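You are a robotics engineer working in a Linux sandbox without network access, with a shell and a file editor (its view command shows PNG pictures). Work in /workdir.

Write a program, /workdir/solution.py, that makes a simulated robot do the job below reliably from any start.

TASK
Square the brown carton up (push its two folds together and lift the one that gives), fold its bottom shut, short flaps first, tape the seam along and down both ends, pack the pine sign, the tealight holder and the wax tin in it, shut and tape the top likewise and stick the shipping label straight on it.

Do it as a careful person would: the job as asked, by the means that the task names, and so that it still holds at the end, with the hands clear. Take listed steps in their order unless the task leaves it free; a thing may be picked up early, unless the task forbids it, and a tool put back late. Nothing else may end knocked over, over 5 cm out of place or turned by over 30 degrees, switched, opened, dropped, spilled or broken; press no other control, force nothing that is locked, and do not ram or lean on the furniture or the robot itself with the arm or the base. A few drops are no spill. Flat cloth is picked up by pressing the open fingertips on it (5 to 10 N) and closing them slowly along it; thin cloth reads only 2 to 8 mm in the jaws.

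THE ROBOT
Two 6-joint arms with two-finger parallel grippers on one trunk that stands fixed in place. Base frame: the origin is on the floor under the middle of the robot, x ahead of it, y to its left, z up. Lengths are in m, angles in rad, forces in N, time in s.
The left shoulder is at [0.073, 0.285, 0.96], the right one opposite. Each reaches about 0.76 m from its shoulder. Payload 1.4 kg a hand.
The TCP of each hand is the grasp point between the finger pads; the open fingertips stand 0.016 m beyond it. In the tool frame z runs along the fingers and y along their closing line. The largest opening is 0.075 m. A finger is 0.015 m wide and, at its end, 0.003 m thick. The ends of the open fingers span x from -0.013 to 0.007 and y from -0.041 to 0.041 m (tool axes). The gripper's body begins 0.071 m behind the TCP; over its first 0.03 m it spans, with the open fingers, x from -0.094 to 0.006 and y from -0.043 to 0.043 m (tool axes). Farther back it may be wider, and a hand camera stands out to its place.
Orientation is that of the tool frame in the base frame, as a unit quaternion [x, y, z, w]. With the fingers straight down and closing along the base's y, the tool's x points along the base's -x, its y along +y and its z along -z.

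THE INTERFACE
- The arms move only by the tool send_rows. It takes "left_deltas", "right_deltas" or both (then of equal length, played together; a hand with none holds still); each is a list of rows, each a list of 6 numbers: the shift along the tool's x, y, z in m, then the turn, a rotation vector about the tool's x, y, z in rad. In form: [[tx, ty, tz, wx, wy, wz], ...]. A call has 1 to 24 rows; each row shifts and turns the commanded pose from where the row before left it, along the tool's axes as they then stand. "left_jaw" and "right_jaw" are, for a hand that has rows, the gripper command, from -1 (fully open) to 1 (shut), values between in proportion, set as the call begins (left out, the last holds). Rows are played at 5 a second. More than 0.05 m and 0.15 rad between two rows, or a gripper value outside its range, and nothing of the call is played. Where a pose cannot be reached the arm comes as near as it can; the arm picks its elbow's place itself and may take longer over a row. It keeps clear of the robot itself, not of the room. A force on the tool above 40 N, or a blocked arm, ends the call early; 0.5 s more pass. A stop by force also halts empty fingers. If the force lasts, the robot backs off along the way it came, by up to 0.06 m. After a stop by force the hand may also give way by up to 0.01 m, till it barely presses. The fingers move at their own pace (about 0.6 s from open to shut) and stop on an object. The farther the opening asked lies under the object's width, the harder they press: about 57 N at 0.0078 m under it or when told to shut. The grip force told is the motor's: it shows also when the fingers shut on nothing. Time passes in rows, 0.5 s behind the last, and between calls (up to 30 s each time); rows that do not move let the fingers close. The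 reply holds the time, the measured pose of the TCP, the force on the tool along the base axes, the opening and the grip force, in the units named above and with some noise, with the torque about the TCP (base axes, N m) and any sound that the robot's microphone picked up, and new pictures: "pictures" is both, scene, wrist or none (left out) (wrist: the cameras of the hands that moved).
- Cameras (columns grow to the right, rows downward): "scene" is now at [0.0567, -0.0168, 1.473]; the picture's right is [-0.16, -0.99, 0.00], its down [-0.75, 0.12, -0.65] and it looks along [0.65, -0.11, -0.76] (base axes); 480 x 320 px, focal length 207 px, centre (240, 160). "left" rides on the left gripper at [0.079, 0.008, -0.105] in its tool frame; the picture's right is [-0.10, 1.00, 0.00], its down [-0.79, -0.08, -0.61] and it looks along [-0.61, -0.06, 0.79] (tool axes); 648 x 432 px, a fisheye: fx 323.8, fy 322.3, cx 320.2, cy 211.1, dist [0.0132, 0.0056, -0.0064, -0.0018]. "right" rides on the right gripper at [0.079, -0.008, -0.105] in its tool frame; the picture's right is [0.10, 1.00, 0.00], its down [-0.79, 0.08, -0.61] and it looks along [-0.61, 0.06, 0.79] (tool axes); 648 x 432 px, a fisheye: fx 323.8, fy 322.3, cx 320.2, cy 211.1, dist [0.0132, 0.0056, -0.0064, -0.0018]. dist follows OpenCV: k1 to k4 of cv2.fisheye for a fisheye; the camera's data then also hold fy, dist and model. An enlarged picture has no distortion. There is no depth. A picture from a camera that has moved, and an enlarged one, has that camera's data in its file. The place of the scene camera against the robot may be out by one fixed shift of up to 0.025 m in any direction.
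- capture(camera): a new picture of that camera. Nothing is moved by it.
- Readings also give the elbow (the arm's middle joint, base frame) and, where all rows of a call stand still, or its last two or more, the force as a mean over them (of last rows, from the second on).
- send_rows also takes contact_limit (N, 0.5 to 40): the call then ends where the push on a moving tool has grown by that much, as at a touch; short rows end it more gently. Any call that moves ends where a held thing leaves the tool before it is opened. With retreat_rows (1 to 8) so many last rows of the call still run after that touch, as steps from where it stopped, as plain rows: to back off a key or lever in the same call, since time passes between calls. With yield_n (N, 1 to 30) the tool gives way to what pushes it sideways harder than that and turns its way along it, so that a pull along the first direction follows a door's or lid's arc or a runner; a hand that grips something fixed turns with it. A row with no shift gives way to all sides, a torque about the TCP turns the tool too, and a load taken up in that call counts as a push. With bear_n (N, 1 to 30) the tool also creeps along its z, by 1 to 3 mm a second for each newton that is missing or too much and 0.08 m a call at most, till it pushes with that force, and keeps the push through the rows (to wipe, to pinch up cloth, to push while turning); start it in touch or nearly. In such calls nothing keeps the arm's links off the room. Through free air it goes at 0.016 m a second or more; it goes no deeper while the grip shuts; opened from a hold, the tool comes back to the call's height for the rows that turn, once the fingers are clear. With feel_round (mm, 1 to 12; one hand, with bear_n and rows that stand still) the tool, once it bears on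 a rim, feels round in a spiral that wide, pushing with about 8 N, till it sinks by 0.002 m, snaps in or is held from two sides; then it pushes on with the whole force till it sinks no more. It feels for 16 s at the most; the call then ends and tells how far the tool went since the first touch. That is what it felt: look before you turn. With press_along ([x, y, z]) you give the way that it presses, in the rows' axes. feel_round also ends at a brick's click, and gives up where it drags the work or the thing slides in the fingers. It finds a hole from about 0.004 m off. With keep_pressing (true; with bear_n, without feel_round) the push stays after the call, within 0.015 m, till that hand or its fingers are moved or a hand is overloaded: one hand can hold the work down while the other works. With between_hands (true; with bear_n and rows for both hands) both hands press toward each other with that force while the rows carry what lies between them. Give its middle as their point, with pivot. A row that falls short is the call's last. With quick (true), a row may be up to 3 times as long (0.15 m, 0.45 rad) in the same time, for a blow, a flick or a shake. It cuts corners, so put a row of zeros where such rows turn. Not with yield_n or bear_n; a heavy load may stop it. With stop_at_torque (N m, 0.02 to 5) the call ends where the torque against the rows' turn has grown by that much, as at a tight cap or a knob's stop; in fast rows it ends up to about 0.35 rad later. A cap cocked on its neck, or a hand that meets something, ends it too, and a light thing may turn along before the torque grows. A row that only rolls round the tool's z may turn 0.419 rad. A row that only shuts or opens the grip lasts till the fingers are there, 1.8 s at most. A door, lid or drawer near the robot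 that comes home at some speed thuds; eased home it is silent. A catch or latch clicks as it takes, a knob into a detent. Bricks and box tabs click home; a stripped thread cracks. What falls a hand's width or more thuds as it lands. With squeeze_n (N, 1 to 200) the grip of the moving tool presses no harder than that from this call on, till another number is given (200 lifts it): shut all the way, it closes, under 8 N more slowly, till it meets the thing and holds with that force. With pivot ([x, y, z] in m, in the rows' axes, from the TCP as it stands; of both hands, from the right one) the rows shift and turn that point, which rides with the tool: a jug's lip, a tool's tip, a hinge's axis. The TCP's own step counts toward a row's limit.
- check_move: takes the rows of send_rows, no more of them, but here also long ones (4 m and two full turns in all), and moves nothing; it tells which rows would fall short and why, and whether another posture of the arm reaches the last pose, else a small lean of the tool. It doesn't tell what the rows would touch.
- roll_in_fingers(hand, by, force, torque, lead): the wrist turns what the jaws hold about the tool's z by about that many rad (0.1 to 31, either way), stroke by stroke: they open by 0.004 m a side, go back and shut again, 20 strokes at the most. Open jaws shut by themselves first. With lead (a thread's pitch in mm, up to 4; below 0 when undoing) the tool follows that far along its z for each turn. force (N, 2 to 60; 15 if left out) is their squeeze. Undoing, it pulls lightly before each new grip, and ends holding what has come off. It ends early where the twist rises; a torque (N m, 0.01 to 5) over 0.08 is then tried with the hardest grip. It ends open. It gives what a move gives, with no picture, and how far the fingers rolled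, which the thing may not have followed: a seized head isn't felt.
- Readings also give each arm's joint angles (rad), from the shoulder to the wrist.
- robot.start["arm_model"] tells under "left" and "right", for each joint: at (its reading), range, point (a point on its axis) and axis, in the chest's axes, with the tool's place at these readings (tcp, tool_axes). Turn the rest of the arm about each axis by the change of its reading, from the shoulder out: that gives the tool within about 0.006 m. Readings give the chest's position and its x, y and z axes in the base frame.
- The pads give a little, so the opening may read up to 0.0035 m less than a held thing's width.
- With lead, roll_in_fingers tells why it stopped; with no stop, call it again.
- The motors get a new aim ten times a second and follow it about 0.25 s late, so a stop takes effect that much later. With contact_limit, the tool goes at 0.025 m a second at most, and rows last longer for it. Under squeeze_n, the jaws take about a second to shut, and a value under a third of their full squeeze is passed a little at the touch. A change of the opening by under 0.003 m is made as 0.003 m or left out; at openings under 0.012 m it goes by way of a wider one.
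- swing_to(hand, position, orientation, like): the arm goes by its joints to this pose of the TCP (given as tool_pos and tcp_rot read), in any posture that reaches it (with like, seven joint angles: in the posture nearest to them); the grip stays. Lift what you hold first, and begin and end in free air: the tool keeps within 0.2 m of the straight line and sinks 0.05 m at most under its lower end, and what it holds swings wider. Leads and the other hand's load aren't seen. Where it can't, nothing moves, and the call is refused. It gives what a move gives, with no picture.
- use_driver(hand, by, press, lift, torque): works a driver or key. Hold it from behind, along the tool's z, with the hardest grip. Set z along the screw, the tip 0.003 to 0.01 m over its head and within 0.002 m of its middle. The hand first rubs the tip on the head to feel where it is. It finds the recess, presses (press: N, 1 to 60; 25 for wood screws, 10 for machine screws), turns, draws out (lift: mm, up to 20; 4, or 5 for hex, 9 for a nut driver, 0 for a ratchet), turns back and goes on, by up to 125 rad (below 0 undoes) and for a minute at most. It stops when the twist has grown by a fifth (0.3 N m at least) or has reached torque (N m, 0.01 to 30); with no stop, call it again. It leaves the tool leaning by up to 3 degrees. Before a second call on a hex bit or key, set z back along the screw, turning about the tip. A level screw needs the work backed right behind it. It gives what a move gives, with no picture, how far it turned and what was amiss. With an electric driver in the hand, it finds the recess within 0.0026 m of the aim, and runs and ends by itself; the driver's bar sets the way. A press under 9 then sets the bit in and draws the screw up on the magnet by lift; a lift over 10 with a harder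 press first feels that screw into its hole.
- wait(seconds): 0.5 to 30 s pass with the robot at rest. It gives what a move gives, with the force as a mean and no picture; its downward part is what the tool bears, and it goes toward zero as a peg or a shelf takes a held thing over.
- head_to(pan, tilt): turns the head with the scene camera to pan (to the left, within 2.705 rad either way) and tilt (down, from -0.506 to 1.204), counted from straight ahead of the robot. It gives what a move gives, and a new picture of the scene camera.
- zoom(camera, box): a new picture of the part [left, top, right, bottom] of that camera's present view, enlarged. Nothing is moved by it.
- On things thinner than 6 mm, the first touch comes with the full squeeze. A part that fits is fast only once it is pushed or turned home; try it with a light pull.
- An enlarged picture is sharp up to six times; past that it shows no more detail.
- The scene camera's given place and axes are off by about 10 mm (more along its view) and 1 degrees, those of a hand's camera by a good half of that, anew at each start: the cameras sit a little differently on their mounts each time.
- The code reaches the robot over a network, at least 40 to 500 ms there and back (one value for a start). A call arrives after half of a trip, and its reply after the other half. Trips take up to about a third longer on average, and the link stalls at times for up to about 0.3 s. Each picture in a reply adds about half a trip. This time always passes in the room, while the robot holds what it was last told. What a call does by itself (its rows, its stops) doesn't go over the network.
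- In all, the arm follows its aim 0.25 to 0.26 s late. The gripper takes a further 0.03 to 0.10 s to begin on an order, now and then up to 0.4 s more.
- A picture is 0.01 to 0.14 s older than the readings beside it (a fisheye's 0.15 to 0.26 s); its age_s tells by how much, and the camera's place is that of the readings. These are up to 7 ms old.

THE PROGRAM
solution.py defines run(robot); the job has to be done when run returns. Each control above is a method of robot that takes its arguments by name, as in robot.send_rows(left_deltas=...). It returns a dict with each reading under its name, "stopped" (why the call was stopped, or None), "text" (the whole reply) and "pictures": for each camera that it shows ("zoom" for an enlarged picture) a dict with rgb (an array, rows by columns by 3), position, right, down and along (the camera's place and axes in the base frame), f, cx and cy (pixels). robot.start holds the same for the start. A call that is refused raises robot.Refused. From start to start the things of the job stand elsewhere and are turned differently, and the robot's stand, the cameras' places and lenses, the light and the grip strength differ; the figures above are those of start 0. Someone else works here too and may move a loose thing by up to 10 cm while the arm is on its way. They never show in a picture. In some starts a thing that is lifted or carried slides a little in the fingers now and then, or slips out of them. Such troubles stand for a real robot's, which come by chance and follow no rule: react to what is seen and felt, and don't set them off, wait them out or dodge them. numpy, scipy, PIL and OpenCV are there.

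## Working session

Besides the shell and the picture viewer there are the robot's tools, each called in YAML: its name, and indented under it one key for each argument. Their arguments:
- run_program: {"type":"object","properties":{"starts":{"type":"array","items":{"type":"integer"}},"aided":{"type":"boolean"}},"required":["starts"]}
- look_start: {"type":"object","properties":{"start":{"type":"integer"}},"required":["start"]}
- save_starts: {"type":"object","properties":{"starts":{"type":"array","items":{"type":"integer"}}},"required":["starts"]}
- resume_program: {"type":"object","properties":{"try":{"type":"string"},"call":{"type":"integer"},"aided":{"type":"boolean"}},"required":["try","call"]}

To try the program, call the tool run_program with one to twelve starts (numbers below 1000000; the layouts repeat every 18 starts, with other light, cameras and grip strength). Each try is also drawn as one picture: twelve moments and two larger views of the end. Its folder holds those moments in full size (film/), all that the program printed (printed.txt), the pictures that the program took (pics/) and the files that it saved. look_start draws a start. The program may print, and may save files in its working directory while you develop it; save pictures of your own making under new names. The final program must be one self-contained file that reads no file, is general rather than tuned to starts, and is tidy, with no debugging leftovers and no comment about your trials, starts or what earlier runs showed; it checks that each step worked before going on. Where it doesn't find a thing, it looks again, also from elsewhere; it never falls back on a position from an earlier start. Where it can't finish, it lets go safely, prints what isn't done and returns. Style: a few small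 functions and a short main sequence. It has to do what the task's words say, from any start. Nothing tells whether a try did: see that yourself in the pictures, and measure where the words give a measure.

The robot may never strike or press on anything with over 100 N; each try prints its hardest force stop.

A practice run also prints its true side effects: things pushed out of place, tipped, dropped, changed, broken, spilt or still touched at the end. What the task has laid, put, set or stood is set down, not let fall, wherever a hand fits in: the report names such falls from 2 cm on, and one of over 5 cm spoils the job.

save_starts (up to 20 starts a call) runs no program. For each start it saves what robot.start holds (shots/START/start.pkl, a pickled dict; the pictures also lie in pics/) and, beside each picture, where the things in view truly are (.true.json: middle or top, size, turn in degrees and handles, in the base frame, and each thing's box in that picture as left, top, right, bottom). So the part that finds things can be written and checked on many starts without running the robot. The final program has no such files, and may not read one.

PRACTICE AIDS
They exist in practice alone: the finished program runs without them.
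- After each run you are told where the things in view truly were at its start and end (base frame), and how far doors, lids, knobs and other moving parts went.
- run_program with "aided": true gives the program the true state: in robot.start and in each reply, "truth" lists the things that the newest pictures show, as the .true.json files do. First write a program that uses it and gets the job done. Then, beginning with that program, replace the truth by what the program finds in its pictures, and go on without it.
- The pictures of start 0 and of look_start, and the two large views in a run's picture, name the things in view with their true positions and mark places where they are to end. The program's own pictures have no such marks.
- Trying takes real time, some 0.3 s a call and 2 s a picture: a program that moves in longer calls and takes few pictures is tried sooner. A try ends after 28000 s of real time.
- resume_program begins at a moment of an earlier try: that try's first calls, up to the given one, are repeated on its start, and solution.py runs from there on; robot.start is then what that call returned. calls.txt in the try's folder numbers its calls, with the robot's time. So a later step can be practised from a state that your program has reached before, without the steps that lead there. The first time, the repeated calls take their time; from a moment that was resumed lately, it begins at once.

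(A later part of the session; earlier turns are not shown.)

```bash
cd /workdir && ls src dev && wc src/*.py && cat src/a_geometry.py src/b_arms.py
```

```text
dev:
aid.py
b.sh
col.py
e1.py
e10.py
e11.py
e12.py
e13.py
e14.py
e15.py
e16.py
e17.py
e18.py
e19.py
e2.py
e20.py
e21.py
e22.py
e23.py
e24.py
e25.py
e26.py
e27.py
e28.py
e29.py
e3.py
e30.py
e31.py
e4.py
e5.py
e6.py
e7.py
e8.py
e9.py
f1.py
f2.py
f3.py
f4.py
fitj.py
kin.py
last.sh
lay.py
lay0.pkl
lay1.pkl
lay10.pkl
lay11.pkl
lay12.pkl
lay13.pkl
lay14.pkl
lay15.pkl
lay16.pkl
lay17.pkl
lay2.pkl
lay3.pkl
lay4.pkl
lay5.pkl
lay6.pkl
lay7.pkl
lay8.pkl
lay9.pkl
lib0.py
lib1.py
lib2.py
lib3.py
lo.py
m1.py
m2.py
m3.py
mk.sh
mont.py
mounts.pkl
o.py
off.py
ortho.py
p.sh
r1.py
s1.py
s2.py
s3.py
t1.py
t2.py
t3.py
tp.py
v1.py
v2.py
v3.py
v4.py
vis.py
vt.py

src:
a_geometry.py
b_arms.py
c_things.py
d_eyes.py
d_find.py
d_head.py
e_square.py
f_turn.py
g_flaps.py
h_tape.py
   98   288  2328 src/a_geometry.py
  270  1862 13806 src/b_arms.py
  105   651  4603 src/c_things.py
  214  1513 12381 src/d_eyes.py
  164   912  7183 src/d_find.py
  131   687  6925 src/d_head.py
  199  1343 10613 src/e_square.py
  160  1144  8852 src/f_turn.py
  132   987  7919 src/g_flaps.py
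  131   702  6000 src/h_tape.py
 1604 10089 80610 total
"""Square up a flat carton, close and tape its bottom, pack it, close and tape its top, and label it."""
import itertools
from collections import namedtuple

import cv2
import numpy as np
from scipy.optimize import least_squares
from scipy.spatial.transform import Rotation as Rot

# ---------------------------------------------------------------- geometry

AHEAD, LEFT, UP = np.eye(3)
ZERO = np.zeros(3)
SIDE = {'left': 1.0, 'right': -1.0}
OTHER = {'left': 'right', 'right': 'left'}
TABLE = 0.74
BOARD = TABLE + 0.015
TIP = np.array([-0.003, 0.0, 0.016])


class Trouble(Exception):
    """A step did not go as planned."""


def expect(holds, what):
    if not holds:
        raise Trouble(what)


def norm(v):
    return np.linalg.norm(v, axis=-1)


def unit(v):
    return np.asarray(v, float) / norm(v)[..., None]


def cos(degrees):
    return np.cos(np.radians(degrees))


def sin(degrees):
    return np.sin(np.radians(degrees))


def wrap(degrees, period=360):
    return (degrees + period / 2) % period - period / 2


def turn(axis, degrees):
    return Rot.from_rotvec(unit(axis) * np.radians(degrees)).as_matrix()


def yawed(degrees):
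    c, s = cos(degrees), sin(degrees)
    return np.array([[c, -s, 0], [s, c, 0], [0, 0, 1]])


def yaw_of(v):
    return np.degrees(np.arctan2(v[1], v[0]))


def frame(z, x):
    """Axes with the given z, and with x as near to the given x as can be."""
    z = unit(z)
    x = unit(x - z * (x @ z))
    return np.column_stack([x, np.cross(z, x), z])


def on_table(point):
    return np.array([point[0], point[1], TABLE])


class Pose(namedtuple('Pose', 'point axes force at', defaults=(ZERO, TIP))):
    """Where the work point `at` (tool axes) is to be, how the tool is turned, and with what force it pushes."""

    @property
    def tcp(self):
        return self.point - self.axes @ self.at

    def moved(self, by):
        return self._replace(point=self.point + by)

    def back(self, by):
        return self.moved(-by * self.axes[:, 2])

    def pushing(self, force):
        return self._replace(force=force)


class Block(namedtuple('Block', 'middle axes half')):
    """A thing's bounding box."""

    def gap(self, points):
        out = np.abs((points - self.middle) @ self.axes) - self.half
        return norm(np.maximum(out, 0)) + np.minimum(out.max(-1), 0)


# ---------------------------------------------------------------- the arms

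LOW = np.array([-2.5, -1.536, 0.3, -1.536, -1.536, -2.059])
HIGH = np.array([2.5, 2.059, 3.054, 1.536, 1.536, 2.059])
DRAG = np.array([0.005, 0.016, 0.019, 0.02, 0.018, 0.013])
STIFFNESS = np.array([80.0, 80, 80, 10, 10, 10])
PLATE = Block(np.array([-0.04, 0, 0.875]), np.eye(3), np.array([0.2, 0.42, 0.022]))
PALM = [(x, y, -0.085, 0.016) for x in (-0.08, -0.044, -0.008) for y in (-0.035, 0, 0.035)]
PALM += [(0.085, 0, -0.112, 0.022), (0.04, 0, -0.12, 0.01), (-0.044, 0, -0.11, 0.03), (-0.044, 0, -0.166, 0.03)]
FINGER = np.array([(-0.044, 0.034, -0.068, 0.014), (-0.032, 0.021, -0.046, 0.014), (-0.018, 0.008, -0.022, 0.011)])
BODY_BALLS = 11 + len(PALM) + 2 * len(FINGER) + 2


def shoulder(hand):
    return np.array([0.06, 0.3 * SIDE[hand], 0.96])


def chain(hand, q):
    """The tool's place and axes, and points along the arm, for joint angles q."""
    yaw, lift, elbow, pitch, side, roll = np.moveaxis(q, -1, 0)[..., None]
    out = np.cos(yaw) * AHEAD + np.sin(yaw) * LEFT

    def ray(angle):
        return np.cos(angle) * out + np.sin(angle) * UP

    fore = np.pi / 2 - lift - elbow
    points = [shoulder(hand) + 0.02 * out]
    for length, angle in ((0.264, fore + elbow), (0.06, fore + np.pi / 2), (0.245, fore), (0.074, fore - pitch)):
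        points.append(points[-1] + length * ray(angle))
    z = np.cos(side) * ray(fore - pitch) + np.sin(side) * np.cross(UP, out)
    under = ray(fore - pitch - np.pi / 2)
    x = np.cos(roll) * under + np.sin(roll) * np.cross(z, under)
    return points[-1] + 0.044 * x + 0.1662 * z, np.stack([x, np.cross(z, x), z], -1), points


def solve(hand, tcp, axes):
    """Joint angles for a pose, and by how much the tightest joint keeps within its range."""
    x, z = axes[..., 0], axes[..., 2]
    w = tcp - 0.1662 * z - 0.044 * x - shoulder(hand)
    out = unit(w * [1, 1, 0])
    side = np.arcsin(np.clip((z * np.cross(UP, out)).sum(-1), -1, 1))
    dip = np.arctan2(-z[..., 2], (z * out).sum(-1))
    r, h = norm(w[..., :2]) - 0.02 - 0.074 * np.cos(dip), w[..., 2] + 0.074 * np.sin(dip)
    a, b, d = 0.264, np.hypot(0.245, 0.06), np.hypot(r, h)
    upper = np.arctan2(h, r) + np.arccos(np.clip((a * a + d * d - b * b) / (2 * a * d), -1, 1))
    fore = np.arctan2(h - a * np.sin(upper), r - a * np.cos(upper)) - np.arctan2(0.06, 0.245)
    under = -np.sin(dip)[..., None] * out - np.cos(dip)[..., None] * UP
    roll = np.arctan2((x * np.cross(z, under)).sum(-1), (x * under).sum(-1))
    q = np.stack([np.arctan2(w[..., 1], w[..., 0]), np.pi / 2 - upper, upper - fore, dip + fore, side, roll], -1)
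    return q, np.minimum(np.minimum(q - LOW, HIGH - q).min(-1), 10 * (a + b - d))


def joints(hand, poses):
    return solve(hand, np.array([p.tcp for p in poses]), np.array([p.axes for p in poses]))


def jacobian(hand, q, at):
    tcp, axes, _ = chain(hand, q + 1e-4 * np.eye(7, 6))
    points = tcp + axes @ at
    return (points[:6] - points[6]) / 1e-4


def balls(hand, q, opening=0.0, held=()):
    """Balls (x, y, z, radius) that fill the arm, the hand and what it holds, all but the fingertips."""
    tcp, axes, (root, elbow, bend, wrist, knuckle) = chain(hand, q)
    fingers = [(FINGER + [0, opening / 2, 0, 0]) * [1, k, 1, 1] for k in (-1, 1)]
    tool = np.vstack([PALM, *fingers, np.reshape(held, (-1, 4))])
    links = [(root, elbow, k, 0.042) for k in (0.4, 0.7, 1)] + [(bend, wrist, k / 6, 0.037) for k in range(7)]
    links += [(wrist, knuckle, 0.6, 0.042)]
    middles = np.concatenate([np.stack([a + k * (b - a) for a, b, k, _ in links], -2),
                              tcp[..., None, :] + tool[:, :3] @ np.swapaxes(axes, -1, -2)], -2)
    radii = np.broadcast_to([link[3] for link in links] + list(tool[:, 3]), middles.shape[:-1])
    return np.concatenate([middles, radii[..., None]], -1)


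def apart(a, b):
    a, b = a[..., :, None, :], b[..., None, :, :]
    return (norm(a[..., :3] - b[..., :3]) - a[..., 3] - b[..., 3]).min((-1, -2))


class Arm:
    """One soft arm. It is led ahead of its joints' friction and bent by the force that is wanted."""

    def __init__(self, name, tcp, axes):
        self.name = name
        self.opening, self.held, self.weight, self.weight_at = 0.075, (), 0.0, ZERO
        self.restart(tcp, axes)

    def restart(self, tcp, axes, sure=False):
        self.command, self.aim, self.sure = (tcp, axes), Pose(tcp + axes @ TIP, axes), sure
        self.lead, self.bias = np.zeros(6), ZERO

    def take(self, held=(), weight=0.0, weight_at=ZERO):
        self.held, self.weight, self.weight_at = held, weight, weight_at

    def balls(self, q):
        tips = [(-0.003, k * self.opening / 2, 0.008, 0.01) for k in (-1, 1)]
        return balls(self.name, q, self.opening, [*tips, *self.held])

    def row(self, aim):
        """Step the command toward aim, and give that step as a row."""
        before, q = joints(self.name, [self.aim, aim])[0]
        self.aim, self.lead = aim, np.clip(self.lead + 8 * (q - before), -DRAG, DRAG)
        torque = jacobian(self.name, q, aim.at) @ aim.force + self.weight * jacobian(self.name, q, self.weight_at) @ UP
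        q = solve(self.name, aim.tcp + self.bias, aim.axes)[0] + self.lead + torque / STIFFNESS
        tcp, axes, _ = chain(self.name, np.clip(q, LOW + 0.02, HIGH - 0.02))
        p, R = self.command
        shift, spin = R.T @ (tcp - p), Rot.from_matrix(R.T @ axes).as_rotvec()
        k = 1 / max(1, norm(shift) / 0.049, norm(spin) / 0.148)
        self.command = p + k * R @ shift, R @ Rot.from_rotvec(k * spin).as_matrix()
        return [float(k * v) for v in (*shift, *spin)]


def between(a, b, k):
    start = a.tcp + a.axes @ b.at
    spin = Rot.from_matrix(a.axes.T @ b.axes).as_rotvec()
    return Pose(start + k * (b.point - start), a.axes @ Rot.from_rotvec(k * spin).as_matrix(),
                a.force + k * (b.force - a.force), b.at)


def row_count(a, b, step):
    shift = norm(a.tcp + a.axes @ b.at - b.point) / step
    spin = Rot.from_matrix(a.axes.T @ b.axes).magnitude() / min(0.13, 0.06 + 3 * step)
    return int(np.ceil(max(1, shift, spin, norm(b.force - a.force) / 2.5) - 1e-6))


class Arms:
    """Both arms, the newest readings, and the things that the arms have to keep clear of."""

    def __init__(self, robot):
        self.robot, self.reply, self.things, self.heard = robot, robot.start, {}, set()
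        self.arm = {hand: Arm(hand, *self.reading(hand)) for hand in SIDE}
        self.chance = np.random.default_rng(0)

    def reading(self, hand):
        return np.array(self.reply[hand + '_tool_pos']), Rot.from_quat(self.reply[hand + '_tcp_rot']).as_matrix()

    def aim(self, hand):
        return self.arm[hand].aim

    def where(self, hand, at=None):
        tcp, axes = self.reading(hand)
        return tcp + axes @ (self.aim(hand).at if at is None else at)

    def lag(self, hand):
        return self.aim(hand).point - self.where(hand)

    def gap(self, hand):
        return self.reply[hand + '_finger_gap']

    def body(self, hand):
        return self.arm[hand].balls(solve(hand, *self.reading(hand))[0])

    def move(self, step=0.03, rest=0, opening=None, **ways):
        """Lead each named hand through its pose or list of poses; two hands keep in step."""
        ways = {h: [self.aim(h)] + ([w] if isinstance(w, Pose) else list(w)) for h, w in ways.items()}
        rows = {hand: [] for hand in ways}
        for i in range(1, min(map(len, ways.values()))):
            count = max(row_count(w[i - 1], w[i], step) for w in ways.values())
            for hand, w in ways.items():
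                rows[hand] += [self.arm[hand].row(between(w[i - 1], w[i], (k + 1) / count)) for k in range(count)]
        jaws = {} if opening is None else opening if isinstance(opening, dict) else dict.fromkeys(ways, opening)
        for hand, width in jaws.items():
            self.arm[hand].opening = width
        rows = {hand + '_deltas': r + [[0.0] * 6] * rest for hand, r in rows.items()}
        jaws = {hand + '_jaw': 1 - width / 0.0375 for hand, width in jaws.items()}
        for i in range(0, max(map(len, rows.values())), 24):
            self.reply = self.robot.send_rows(**{key: r[i:i + 24] for key, r in rows.items()}, **jaws)
            self.heard.update(word for line in self.reply['text'].split('\n') if line.startswith('heard') for word in line.replace(',', ' ').split())
            if self.reply['stopped'] or 'out of reach' in self.reply['text']:
                for hand in ways:
                    self.arm[hand].restart(*self.reading(hand))
                raise Trouble('the arm was stopped: ' + (self.reply['stopped'] or 'out of reach'))

    def grip(self, **openings):
        self.move(rest=4, opening=openings, **{hand: self.aim(hand) for hand in openings})

    def trim(self, hand, *directions):
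        """Make up for what the hand lags behind its aim, in all directions or in the given ones."""
        lag, arm = self.lag(hand), self.arm[hand]
        arm.bias = np.clip(arm.bias + 0.8 * (sum(d * (d @ lag) for d in directions) if directions else lag), -0.03, 0.03)

    def clearance(self, body, ignore=()):
        middles, radii = body[..., :3], body[..., 3]
        gaps = [thing.gap(middles) for name, thing in self.things.items() if name not in ignore]
        gaps = np.min([middles[..., 2] - TABLE, PLATE.gap(middles), *gaps], 0) - radii
        return np.minimum(gaps.min(-1), apart(body[..., :2, :], body[..., 11:, :]))

    def room(self, ignore=(), opening=0.0, **ways):
        """How much room (m) the arms have in the tightest of these poses; a joint near its end counts as tight."""
        rooms, bodies = [], []
        for hand, poses in ways.items():
            q, margin = joints(hand, poses)
            width = opening.get(hand, 0.0) if isinstance(opening, dict) else opening
            bodies.append(balls(hand, q, width, self.arm[hand].held))
            rooms += [margin.min() / 6, self.clearance(bodies[-1], ignore).min()]
        return min(rooms + [apart(*bodies).min() + 0.01] if len(bodies) == 2 else rooms)

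    def route(self, hand, goal, other, ignore):
        """Joint angles along a smooth way to goal that keeps clear of the things and of the other arm's way."""
        arm, t = self.arm[hand], np.linspace(0, 1, len(other))[:, None]
        a, b = np.clip(joints(hand, [arm.aim, goal])[0], LOW, HIGH)

        def way(bends):
            return np.clip(a + t * (b - a) + 3 * t * (1 - t) * ((1 - t) * bends[:, :1] + t * bends[:, 1:]), LOW, HIGH)

        def shortfall(bends):
            body = arm.balls(way(bends))
            gaps = np.minimum(self.clearance(body, ignore), apart(body[..., 5::2, :], other[..., 5::2, :]) - 0.015)
            need = np.minimum(gaps[0, 0] + 0.12 * t.T, gaps[0, -1] + 0.12 * (1 - t.T))
            return np.maximum(np.minimum(need, 0.03) - gaps, 0).max(1)

        raised = np.array([joints(hand, [pose.back(0.02).moved(by * UP) for pose in (arm.aim, goal)])[0] for by in (0.05, 0.12)])
        tries = np.concatenate([np.zeros((1, 2, 6)), raised - [(2 * a + b) / 3, (a + 2 * b) / 3]])
        for spread in (0.35, 0.35, 0.25, 0.25, 0.15, 0.15, 0.1, 0.1):
            best = tries[None, np.argmin(100 * shortfall(tries) + 0.2 * norm(tries).sum(1))]
            if shortfall(best)[0] < 0.002:
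                break
            tries = np.concatenate([best, best + spread * self.chance.normal(size=(100, 2, 6))])
        return way(best)[0]

    def travel(self, opening=None, ignore=(), **goals):
        """Bring hands through free air to their goals, and settle them there."""
        for hand in goals:
            if not self.arm[hand].sure:
                self.resume(hand)
        bodies, ways = {hand: np.repeat(self.body(hand)[None], 17, 0) for hand in SIDE}, {}
        for hand, goal in goals.items():
            ways[hand] = self.route(hand, goal, bodies[OTHER[hand]], ignore)
            bodies[hand] = self.arm[hand].balls(ways[hand])
            self.arm[hand].bias = ZERO
        stride = max(np.abs(np.diff(q, axis=0)).max() for q in ways.values())
        every = max(k for k in (1, 2, 4) if k == 1 or k * stride < 0.12)
        for hand, q in ways.items():
            tcp, axes, _ = chain(hand, q[every:-1:every])
            ways[hand] = [Pose(p, R, ZERO, ZERO) for p, R in zip(tcp, axes)] + [goals[hand]]
        self.move(step=0.045, rest=1, opening=opening, **ways)
        for hand in goals:
            self.trim(hand)

    def resume(self, hand):
        """Tell the arm its pose anew, as the command is not known after a stop."""
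        tcp, axes, _ = chain(hand, np.clip(solve(hand, *self.reading(hand))[0], LOW + 0.02, HIGH - 0.02))
        self.reply = self.robot.swing_to(hand=hand, position=tcp.tolist(), orientation=Rot.from_matrix(axes).as_quat().tolist())
        self.arm[hand].restart(tcp, axes, sure=True)

    def withdraw(self, *hands, by=0.04):
        """Ease off, and draw the fingers back and up out of the work."""
        aims = {hand: self.aim(hand).pushing(ZERO) for hand in hands}
        self.move(step=0.015, **{hand: [aim, aim.back(by).moved(0.4 * by * UP)] for hand, aim in aims.items()})

    def park(self, *hands):
        """Take hands up and aside, out of the head's view."""
        self.travel(**{h: Pose(np.array([0.22, 0.5 * SIDE[h], 0.985]), down(50 * SIDE[h])) for h in hands or SIDE})


def down(yaw=0.0):
    """Fingers straight down, the hand's camera on the side that is nearest at yaw 0."""
    return yawed(yaw) @ np.diag([-1.0, 1, -1])


def in_step(*moments):
    return {hand: [moment[hand] for moment in moments] for hand in moments[0]}


def best(score, *choices):
    """The combination of choices that scores highest; of equals, the first."""
    return max(itertools.product(*choices), key=lambda c: score(*c))
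```

```bash
cd /workdir && cat src/c_things.py src/d_eyes.py src/d_find.py
```

```text
# ---------------------------------------------------------------- the things

LYING, BOTTOM_UP, LYING_TAPED, UPRIGHT = range(4)
NEAR, FAR, LEFT_END, RIGHT_END = range(4)
HALF_LENGTH, HALF_WIDTH, LONG_HINGE, SHORT_HINGE, FLAP = 0.105, 0.075, 0.051, 0.047, 0.075
CARD, FLAT = 0.0035, 2
OPEN, SHUT = (0, 0, 0, 0), (90, 90, 90, 90)


class Carton(namedtuple('Carton', 'foot yaw turns skew flaps taped', defaults=(90, OPEN, False))):
    """foot: the middle of the side it rests on. turns: how often it has been tipped away from the robot.
    skew: the angle between its walls. flaps: how far the four flaps that point up are folded in; taped: whether for good."""

    @property
    def axes(self):
        return yawed(self.yaw)

    @property
    def across(self):
        return self.axes[:, 0]

    @property
    def along(self):
        return self.axes[:, 1]

    @property
    def middle(self):
        if self.turns == LYING:
            return self.foot + HALF_WIDTH * (sin(self.skew) * UP - cos(self.skew) * self.along) + CARD * UP
        return self.foot + {BOTTOM_UP: LONG_HINGE + FLAP, LYING_TAPED: HALF_WIDTH + CARD, UPRIGHT: 0.054}[self.turns] * UP

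    @property
    def top(self):
        return self.middle + 0.053 * UP

    def fold(self, skew):
        """Where the fold that gives is, with the lying carton opened to skew."""
        return self.foot - (HALF_LENGTH + 0.15 * cos(skew)) * self.along + (0.15 * sin(skew) + CARD) * UP

    def faces(self):
        """Walls and flaps, each as a corner and two sides."""
        axis, along, side = (self.axes @ turn(LEFT, 90 * self.turns)).T
        slant = sin(self.skew) * side - cos(self.skew) * along
        end = sin(self.skew) * along + cos(self.skew) * side
        sign = -1 if self.turns == UPRIGHT else 1
        walls = [(-sign * HALF_WIDTH * slant, 2 * HALF_LENGTH * along, -sign * side, LONG_HINGE),
                 (sign * HALF_WIDTH * slant, 2 * HALF_LENGTH * along, sign * side, LONG_HINGE),
                 (HALF_LENGTH * along, 2 * HALF_WIDTH * slant, end, SHORT_HINGE),
                 (-HALF_LENGTH * along, 2 * HALF_WIDTH * slant, -end, SHORT_HINGE)]
        bottom = self.flaps if self.turns == BOTTOM_UP else OPEN if self.turns == LYING else SHUT
        top = self.flaps if self.turns == UPRIGHT else OPEN
        faces = []
        for (middle, run, out, hinge), *angles in zip(walls, bottom, top):
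            corner = self.middle + middle + 0.003 * out - run / 2
            faces.append((corner - hinge * axis, run, 2 * hinge * axis))
            faces += [(corner + k * hinge * axis + 0.015 * run, 0.97 * run, FLAP * (k * cos(a) * axis - sin(a) * out))
                      for k, a in zip((-1, 1), angles)]
        return np.array(faces)

    def corners(self):
        faces = self.faces()
        return np.vstack([faces[:, 0] + a * faces[:, 1] + b * faces[:, 2] for a in (0, 0.5, 1) for b in (0, 1)])

    def block(self):
        corners = self.corners() @ self.axes
        return Block(self.axes @ (corners.max(0) + corners.min(0)) / 2, self.axes, np.ptp(corners, axis=0) / 2)


ROLLER = 0.012
ROLL = np.array([-0.109, 0.059, 0])
GUN_BALLS = [(x, 0.0335, 0, 0.016) for x in np.linspace(-0.165, -0.282, 5)] + [(-0.025, 0.018, 0, 0.026), (-0.06, 0.03, 0, 0.028)]
GUN_BALLS = np.array(GUN_BALLS + [(*(ROLL + 0.028 * yawed(a)[0]), 0.03) for a in range(0, 360, 60)])


class Gun(namedtuple('Gun', 'roller axes')):
    """The tape gun. Its x runs from the handle to the roller, its y toward the roll's side."""

    def block(self):
        return Block(self.roller + self.axes @ [-0.1415, 0.0505, 0], self.axes, np.array([0.154, 0.063, 0.029]))


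class Hold(namedtuple('Hold', 'at axes')):
    """The gun's roller and axes in the tool's axes."""

    def pose(self, gun, force=ZERO):
        return Pose(gun.roller, gun.axes @ self.axes.T, force, self.at)

    def gun(self, tcp, axes):
        return Gun(tcp + axes @ self.at, axes @ self.axes)

    def load(self):
        held = np.column_stack([self.at + GUN_BALLS[:, :3] @ self.axes.T, GUN_BALLS[:, 3]])
        return held, 4.5, self.at + self.axes @ [-0.125, 0.045, 0]


def handle_hold(side, slant, behind):
    """A hold on the handle, with the hand's camera toward the roller (side -1) or away from it (side 1)."""
    z, y = np.array([cos(slant), 0, -sin(slant)]), side * LEFT
    axes = np.array([np.cross(y, z), y, z])
    return Hold(-axes @ ([-behind, 0.0335, 0] + 0.002 * z), axes)


GOODS = {'pine sign': (0.14, 0.05, 0.019), 'tealight holder': (0.052, 0.052, 0.04), 'wax tin': (0.056, 0.056, 0.028)}
LABEL = (0.114, 0.076, 0.0002)

# ---------------------------------------------------------------- seeing

NO_FACES, NOTHING = np.zeros((0, 3, 3)), np.zeros((0, 2, 3))


def above(values, level, width):
    return 0.5 + 0.5 * np.tanh((values - level) / width)


def sides(faces):
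    """The four sides of each face (corner, side, side), as lines (start, run)."""
    o, u, v = np.moveaxis(faces, 1, 0)
    return np.stack([np.concatenate([o, o + v, o, o + u]), np.concatenate([u, u, v, v])], 1)


def box_faces(block):
    """The top and the four upright faces of a block."""
    a, b, c = (2 * block.axes * block.half).T
    o = block.middle - (a + b + c) / 2
    return np.array([(o + c, a, b), (o, a, c), (o + b, a, c), (o, b, c), (o + a, b, c)])


def ring(middle, axes, radius, count=20):
    """A circle about the axes' z, as lines."""
    angles = np.linspace(0, 360, count + 1)
    points = middle + 1.008 * radius * (np.outer(cos(angles), axes[:, 0]) + np.outer(sin(angles), axes[:, 1]))
    return np.stack([points[:-1], np.diff(points, axis=0)], 1)


class Sketch:
    """Points on the edges and spots on the faces of a shape (faces, lines), as far as an eye sees them."""

    def __init__(self, shape, eye, pitch=0.008):
        faces, self.pitch = shape[0], pitch
        lines = np.concatenate([sides(faces), shape[1]])
        counts = np.maximum(1, norm(lines[:, 1]) // pitch).astype(int)
        self.line = np.repeat(np.arange(len(lines)), counts)
        self.part = np.concatenate([(np.arange(n) + 0.5) / n for n in counts])[:, None]
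        points = self.edges(shape)[0]
        keep = np.flatnonzero(self.in_sight(points, faces, eye))
        keep = keep[np.unique(np.round(unit(points[keep] - eye) / pitch), axis=0, return_index=True)[1]]
        self.line, self.part = self.line[keep], self.part[keep]
        self.points, self.ways = self.edges(shape)
        grid = np.array(list(itertools.product((np.arange(7) + 0.5) / 7, repeat=2)))
        spots = (faces[:, :1] + grid @ faces[:, 1:]).reshape(-1, 3)
        areas = np.abs((np.repeat(np.cross(faces[:, 1], faces[:, 2]), 49, 0) * unit(eye - spots)).sum(1)) / 49
        keep = self.in_sight(spots, faces, eye)
        self.spots, self.areas = spots[keep], areas[keep]

    def edges(self, shape):
        lines = np.concatenate([sides(shape[0]), shape[1]])[self.line]
        return lines[:, 0] + self.part * lines[:, 1], unit(lines[:, 1])

    @staticmethod
    def in_sight(points, faces, eye):
        normals, rays = np.cross(faces[:, 1], faces[:, 2]), eye - points
        t = ((faces[:, 0] * normals).sum(1) - points @ normals.T) / (rays @ normals.T + 1e-15)
        hits = points[:, None] + t[..., None] * rays[:, None] - faces[:, 0]
        uv = np.einsum('pfi,fij->pfj', hits, np.linalg.pinv(faces[:, 1:]))
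        return ~((t > 0.002) & (uv > 0).all(2) & (uv < 1).all(2)).any(1)


class View:
    """A picture of the head camera: where its pixels look, which colours and which edges they show."""

    def __init__(self, picture, mount=np.zeros(6), whole=None, hidden=()):
        self.picture, self.focal = picture, picture['f']
        self.centre = np.array([picture['cx'], picture['cy']]) - 0.5
        self.remount(mount)
        logs = np.log(cv2.GaussianBlur(picture['rgb'].astype(np.float32), (0, 0), 1.0) + 4)
        self.tone = np.array([logs.mean(2), logs[..., 0] - logs[..., 1], logs[..., 1] - logs[..., 2]])
        self.wood = self.wood_tone() if whole is None else whole.wood + self.tone_against(whole)
        self.open = np.ones(logs.shape[:2], np.float32)
        if whole:
            self.open[max(0, int(self.project(PLATE_EDGE + 0.008 * AHEAD)[1])):] = 0
        for ball in hidden:
            radius = self.focal * (ball[3] + 0.004) / max(0.1, (ball[:3] - self.eye) @ self.axes[:, 2])
            cv2.circle(self.open, tuple(np.clip(self.project(ball[:3]), -9999, 9999).astype(int).tolist()), int(radius), 0, -1)
        down_slope, right_slope = np.gradient(self.tone * np.float32([1, 2, 1.5])[:, None, None], axis=(1, 2))
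        xx, xy, yy = (right_slope ** 2).sum(0), (right_slope * down_slope).sum(0), (down_slope ** 2).sum(0)
        self.slopes = np.sqrt([np.abs(xx * float(sin(a) ** 2) - xy * float(sin(2 * a)) + yy * float(cos(a) ** 2)) for a in range(0, 180, 15)])
        edges = self.slopes / (self.slopes + 0.03)
        edges -= np.roll(edges, 6, 0)
        self.edges = {blur: np.array([(cv2.GaussianBlur(cv2.dilate(e, np.ones((blur, blur))), (0, 0), 0.4 * blur + 0.4) - 0.06) * self.open
                                      for e in edges]) for blur in (1, 5)}

    def remount(self, mount):
        """mount: how the camera really sits against what it tells, as a shift and a turn."""
        self.eye = self.picture['position'] + mount[:3]
        self.axes = Rot.from_rotvec(mount[3:]).as_matrix() @ np.column_stack([self.picture[k] for k in ('right', 'down', 'along')])

    def wood_tone(self):
        table = np.array(list(itertools.product(np.arange(0.36, 0.66, 0.01), np.arange(-0.75, 0.55, 0.01), [TABLE])))
        tones = self.tones(table)
        return np.median(tones[(tones[:, 1] > 0.12) & (tones[:, 2] > 0.22)], 0)

    def tones(self, points):
        return np.column_stack([self.sample(tone, self.project(points)) for tone in self.tone])

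    def tone_against(self, whole):
        """By how much this picture is lighter and tinted, where it shows the same as the first one."""
        points = self.at_height(np.array(list(itertools.product(range(8, 480, 16), range(8, 320, 16)))), TABLE)
        changes = self.tones(points) - whole.tones(points)
        changes = changes[(np.abs(changes[:, 1:]).max(1) < 0.08) & (np.abs(whole.tones(points)[:, 0] - whole.wood[0]) < 0.6)]
        return np.median(changes, 0) if len(changes) > 20 else ZERO

    def colour(self, name):
        """How surely (0 to 1) each pixel has that colour; colours are told against the table's wood."""
        light, red, yellow = self.tone - self.wood[:, None, None]
        grey = above(-red, 0.1, 0.03) * above(-yellow, 0.14, 0.03) * above(red, -0.36, 0.03)
        return {'card': lambda: above(cv2.GaussianBlur(yellow - 1.5 * red, (0, 0), 1.5), 0, 0.03) * above(yellow, -0.1, 0.03) * above(red, -0.15, 0.03),
                'wood': lambda: above(-np.abs(yellow - 2.1 * red), -0.2, 0.04) * above(yellow, -0.12, 0.03) * above(light, -0.7, 0.1),
                'grey': lambda: grey,
                'black': lambda: grey * above(-light, -0.1, 0.1),
                'white': lambda: grey * above(light, 0.45, 0.1),
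                'maroon': lambda: above(red, 0.1, 0.03) * above(-yellow, 0.15, 0.02) * above(-red, -0.4, 0.03),
                'red': lambda: above(red - 0.5 * yellow, 0.45, 0.04) * above(-yellow, 0.1, 0.04),
                'walnut': lambda: above(red, 0.12, 0.03) * above(yellow, -0.14, 0.02),
                'green': lambda: above(-red, 0.38, 0.03)}[name]().astype(np.float32)

    def project(self, points):
        d = (points - self.eye) @ self.axes
        return self.centre + self.focal * d[..., :2] / np.maximum(d[..., 2:], 0.05)

    def at_height(self, pixels, z):
        rays = ((pixels - self.centre) / self.focal) @ self.axes[:, :2].T + self.axes[:, 2]
        return self.eye + rays * (z - self.eye[2]) / np.minimum(rays[..., 2:], -0.01)

    @staticmethod
    def sample(image, pixels, layer=None):
        u, v = np.moveaxis(pixels, -1, 0).astype(np.float32)
        if layer is not None:
            height = image.shape[1]
            image, v = image.reshape(-1, image.shape[2]), np.where((v >= 0) & (v <= height - 1), v + height * layer, -9).astype(np.float32)
        shape = (-1, u.shape[-1])
        return cv2.remap(image, u.reshape(shape), v.reshape(shape), cv2.INTER_LINEAR).reshape(u.shape) if u.size else u

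    def directed(self, points, ways):
        pixels = self.project(points)
        way = self.project(points + 0.002 * ways) - pixels
        return pixels, way, np.round(np.arctan2(way[..., 1], way[..., 0]) * 12 / np.pi).astype(int) % 12

    def match(self, sketch, paint, blur, pivot=ZERO, moves=np.zeros((1, 3))):
        """How well a sketch fits the edges and the paint, for each of the moves (x, y, yaw about pivot)."""
        turns = Rot.from_euler('z', -moves[:, 2:], degrees=True).as_matrix()
        shifts = (pivot + moves * [1, 1, 0])[:, None]
        pixels, _, layer = self.directed((sketch.points - pivot) @ turns + shifts, sketch.ways @ turns)
        spots = self.sample(paint, self.project((sketch.spots - pivot) @ turns + shifts))
        return sketch.pitch * self.sample(self.edges[blur], pixels, layer).sum(1) + 25 * spots @ sketch.areas

    def paint(self, name):
        return (self.colour(name) - 0.5) * self.open

    def search(self, shape, x, paint, reach, swing, step=0.008, swing_step=5):
        """The best of the shape's placings x = (x, y, yaw, ...) on a grid, and its score."""
        shifts, yaws = np.arange(-(reach // step), reach // step + 1) * step, np.arange(-(swing // swing_step), swing // swing_step + 1) * swing_step
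        moves = np.array(list(itertools.product(shifts, shifts, yaws)))
        scores = self.match(Sketch(shape(x), self.eye, 0.012), paint, 5, on_table(x), moves)
        return np.concatenate([x[:3] + moves[scores.argmax()], x[3:]]), scores.max()

    def sightings(self, shape, reach, pitch=0.006):
        """Look across the shape's edges for the picture's; gives a function for how far a shape's edges miss those."""
        sketch = Sketch(shape, self.eye, pitch)
        pixels, way, layer = self.directed(sketch.points, sketch.ways)
        across, offsets = unit(way + 1e-9) @ [[0, 1], [-1, 0]], np.arange(-reach, reach + 0.1, 0.25)
        found = self.sample(self.edges[1], pixels[:, None] + offsets[:, None] * across[:, None], layer[:, None])
        nearest = (found * np.exp(-0.7 * (offsets / reach) ** 2)).argmax(1)
        seen = pixels + offsets[nearest, None] * across
        weight = np.clip(found[np.arange(len(found)), nearest], 0, 0.4) * (norm(way) * norm(sketch.points - self.eye) > 0.0005 * self.focal)
        return lambda shape: 2 * weight * ((self.project(sketch.edges(shape)[0]) - seen) * across).sum(1)

    def refine(self, shape, x, spread, reaches=(6, 3, 2)):
        """Fit the numbers x of a shape to the picture's edges; spread tells how far each may be off."""
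        guess, spread = np.array(x, float), np.array(spread, float)
        x = np.zeros(len(guess))
        for reach in reaches:
            miss = self.sightings(shape(guess + x * spread), reach)
            x = adjust(lambda x: miss(shape(guess + x * spread)), x)
        return guess + x * spread

    def quality(self, shape, colour):
        """How much of a shape is in view, how clear its edges are there, and how much of it has its colour."""
        sketch = Sketch(shape, self.eye)
        pixels, _, layer = self.directed(sketch.points, sketch.ways)
        shown, spots = self.sample(self.open, pixels), self.project(sketch.spots)
        areas = sketch.areas * self.sample(self.open, spots)
        return (shown.mean(), self.sample(self.edges[1], pixels, layer).sum() / (shown.sum() + 1),
                self.sample(self.colour(colour), spots) @ areas / (areas.sum() + 1e-9))

    def merit(self, shape, colour):
        shown, edges, coloured = self.quality(shape, colour)
        return min(shown, 0.4) * edges * (0.2 + coloured)

    def peak(self, colour, z, size, near, within):
        """Where, at height z, a patch of that size shows most of a colour."""
        xs, ys = (near[k] + np.arange(-within[k], within[k], 0.004) for k in (0, 1))
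        grid = np.stack(np.broadcast_arrays(xs[:, None], ys, z), -1)
        amount = self.sample(self.colour(colour) * self.open, self.project(grid))
        return grid.reshape(-1, 3)[cv2.GaussianBlur(amount, (0, 0), size / 0.012, borderType=cv2.BORDER_CONSTANT).argmax()]


def adjust(misses, x):
    """Robust Gauss-Newton steps; x is scaled so that it is expected to be about 0 +- 1."""
    for _ in range(2):
        now = misses(x)
        slope = np.column_stack([(misses(x + 0.01 * e) - now) / 0.01 for e in np.eye(len(x))])
        step = np.zeros(len(x))
        for _ in range(6):
            weighted = slope.T / (1 + ((now + slope @ step) / 0.6) ** 2)
            step = np.linalg.solve(weighted @ slope + np.eye(len(x)), -weighted @ now - x)
        x = x + step
    return x


# ---------------------------------------------------------------- finding the things

BLACK_BOARD, RED_BOARD = (0.33, 0.28, 0.015), (0.2, 0.26, 0.015)
LABEL_HEIGHT = BOARD + 0.075
PLATE_EDGE = np.array([0.156, -0.25, 0.893])
COLOURS = {'pine sign': 'wood', 'tealight holder': 'walnut', 'wax tin': 'green'}
MOUNT_SPREAD = 0.01


def standing(x, size, foot):
    return Block(np.array([x[0], x[1], foot + size[2] / 2]), yawed(x[2]), np.array(size) / 2)


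def slab(size, foot):
    """The shape, by (x, y, yaw), of a block that stands at height foot."""
    return lambda x: (box_faces(standing(x, size, foot)), NOTHING)


def square(middle, axes, side):
    return np.array([(middle - axes @ [side / 2, side / 2, 0], side * axes[:, 0], side * axes[:, 1])])


def good_shape(name, foot):
    def shape(x):
        block = standing(x, GOODS[name], foot)
        top = block.middle + block.half[2] * UP
        if name == 'wax tin':
            return square(top, block.axes, 0.032), ring(top, block.axes, 0.028)
        return box_faces(block), ring(top, block.axes, 0.0204) if name == 'tealight holder' else NOTHING
    return shape


def gun_shape(gun):
    def top(point, z):
        return gun.roller + gun.axes @ (point + z * UP)

    handle = box_faces(Block(top(np.array([-0.231, 0.033, 0]), 0), gun.axes, np.array([0.064, 0.01, 0.018])))
    rings = [ring(top(point, z), gun.axes, radius)
             for point, z, radius in ((ROLL, 0.026, 0.053), (ROLL, 0.026, 0.0375), (ROLL, 0.029, 0.0145), (ZERO, 0.0275, ROLLER))]
    return np.vstack([handle, square(top(ROLL, 0.026), gun.axes, 0.04)]), np.vstack(rings)


def lying_gun(x):
    """The gun on its board, by (x, y, yaw) of its roll."""
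    return Gun(np.array([x[0], x[1], BOARD + 0.029]) - yawed(x[2]) @ ROLL, yawed(x[2]))


def leaflet(x):
    axes = yawed(x[2]) @ turn(LEFT, 35)
    return Block(on_table(x) + axes @ [0.1, 0, 0.156], axes, np.array([0.1, 0.214, 0.15]))


def leaflet_shape(x):
    return NO_FACES, sides(box_faces(leaflet(x))[3:4])


def plate_shape(x):
    return NO_FACES, np.array([(PLATE_EDGE, 0.35 * LEFT)])


def carton_of(box, x):
    return box._replace(foot=on_table(x), yaw=x[2], skew=x[3], flaps=tuple(x[4:]))


def carton_shape(box):
    """The carton's shape by (x, y, yaw, skew, four flaps)."""
    return lambda x: (carton_of(box, x).faces(), NOTHING)


def carton_numbers(box):
    return np.array([*box.foot[:2], box.yaw, box.skew, *box.flaps])


def fit(view, shape, colour, guess, reach, swing):
    """(x, y, yaw) of a thing of a known shape and colour."""
    paint = view.paint(colour)
    x = view.search(shape, np.array(guess, float), paint, reach, swing, max(0.004, reach / 8))[0]
    x = view.search(shape, x, paint, max(0.006, reach / 8), min(swing, 4), 0.003, 2)[0]
    return view.refine(shape, x, [0.01, 0.01, 3])


def fit_carton(view, box, reach=0.024, swing=10):
    """The carton near a guess."""
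    shape, paint = carton_shape(box), view.paint('card')

    def varied(x, index, values):
        return [np.concatenate([x[:index], [value], x[index + 1:]]) for value in values]

    def sharpness(x):
        return view.match(Sketch(shape(x), view.eye), paint * (box.turns == LYING), 1)[0]

    shears, folds = box.turns in (LYING, BOTTOM_UP) and not box.taped, box.turns in (BOTTOM_UP, UPRIGHT) and not box.taped
    x = view.search(shape, carton_numbers(box), paint, reach, swing, 0.008 if reach < 0.05 else 0.012)[0]
    if shears:
        skews = (FLAT, 13, 22, 32, 43, 54, 65, 75, 83, 90, 98, 108) if box.turns == LYING else (68, 75, 82, 90, 98)
        tries = varied(x, 3, [skew for skew in skews if abs(skew - box.skew) < 25])
        x = max((view.search(shape, t, paint, 0.016, 0 if box.turns == LYING else 5) for t in tries), key=lambda found: found[1])[0]
    x = view.search(shape, x, paint, 0.008, 4, 0.004, 2)[0]
    spread = [0.01, 0.01, 3, *np.where([shears and x[3] > FLAT] + [folds] * 4, 4, 1e-3)]
    x = view.refine(shape, x, spread)
    if box.turns == LYING and x[3] > 50:
        skews = np.add.outer([x[3], 180 - x[3]], np.arange(-9, 10, 1.5)).flat
        x = max((t + np.pad(0.15 * (cos(t[3]) - cos(x[3])) * yawed(x[2])[:2, 1], (0, 6)) for t in varied(x, 3, skews)), key=sharpness)
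    elif folds:
        for index, (guess, most) in enumerate(zip(box.flaps, (97, 97, 112, 112)), 4):
            x = max(varied(x, index, range(-15, most, 3)), key=lambda t: sharpness(t) - 0.0004 * min(abs(t[index] - guess), 50))
    return carton_of(box, view.refine(shape, x, spread, (2, 2)))


def fit_held_gun(view, gun, grip):
    """The gun near a guess, which is off mainly by a turn about the grip."""
    def turned(x):
        spin = Rot.from_rotvec(x[3:]).as_matrix()
        return Gun(grip + x[:3] + spin @ (gun.roller - grip), spin @ gun.axes)

    def shape(x):
        return gun_shape(turned(x))

    paint, swings = view.paint('red'), np.arange(-0.2, 0.21, 0.05)
    tries = [np.concatenate([ZERO, gun.axes @ [0, a, b]]) for a in swings for b in swings[2:-2]]
    x = max(tries, key=lambda x: view.match(Sketch(shape(x), view.eye), paint, 5)[0])
    return turned(view.refine(shape, x, [0.003, 0.003, 0.003, 0.05, 0.05, 0.05]))


def fingertip(view, tip, way):
    """Where the shut fingers end in a picture: at the last grey along their way."""
    pixel, ahead = view.project(tip), unit(view.project(tip + 0.01 * way) - view.project(tip))
    scale = view.focal / norm(tip - view.eye)
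    grey = np.argwhere(cv2.morphologyEx((view.colour('grey') > 0.5).astype(np.uint8), cv2.MORPH_OPEN, np.ones((3, 3))))[:, ::-1]
    grey = grey[norm(grey - pixel) < 0.04 * scale]
    if len(grey) < 30:
        return None
    reach = (grey - pixel) @ ahead
    return grey[reach > reach.max() - 0.002 * scale].mean(0) if reach.max() < 0.032 * scale else None


def plate_offset(view):
    """How far ahead of its place the edge of the robot's own plate seems to lie."""
    offsets = np.arange(-0.05, 0.05, 0.001)
    grid = PLATE_EDGE + offsets[:, None, None] * AHEAD + np.linspace(0, 0.35, 30)[:, None] * LEFT
    return offsets[np.cumsum(view.sample(view.colour('grey'), view.project(grid)).mean(1) - 0.6).argmax()]


def table_edge(view, middle):
    xs = np.arange(0.19, 0.5, 0.004)
    grid = on_table([0, middle[1]]) + xs[:, None, None] * AHEAD + np.linspace(-0.2, 0.2, 30)[:, None] * LEFT
    return xs[np.cumsum(view.sample(view.colour('wood'), view.project(grid)).mean(1) - 0.7).argmin()]


def calibrate(sights, mount):
    """The camera's mount that fits best to things of known size and height; a sight is (view, shape, (x, y, yaw))."""
    numbers = np.concatenate([mount / MOUNT_SPREAD, np.zeros(3 * len(sights))])

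    def shapes(numbers):
        for (view, shape, x), change in zip(sights, numbers[6:].reshape(-1, 3)):
            view.remount(numbers[:6] * MOUNT_SPREAD)
            yield view, shape(x + change * [0.05, 0.05, 5])

    for reach in (6, 5, 4, 3, 2, 2):
        misses = [view.sightings(shape, reach, 0.008) for view, shape in shapes(numbers)]
        numbers = adjust(lambda numbers: np.concatenate([miss(shape) for miss, (_, shape) in zip(misses, shapes(numbers))]), numbers)
    return numbers[:6] * MOUNT_SPREAD
```

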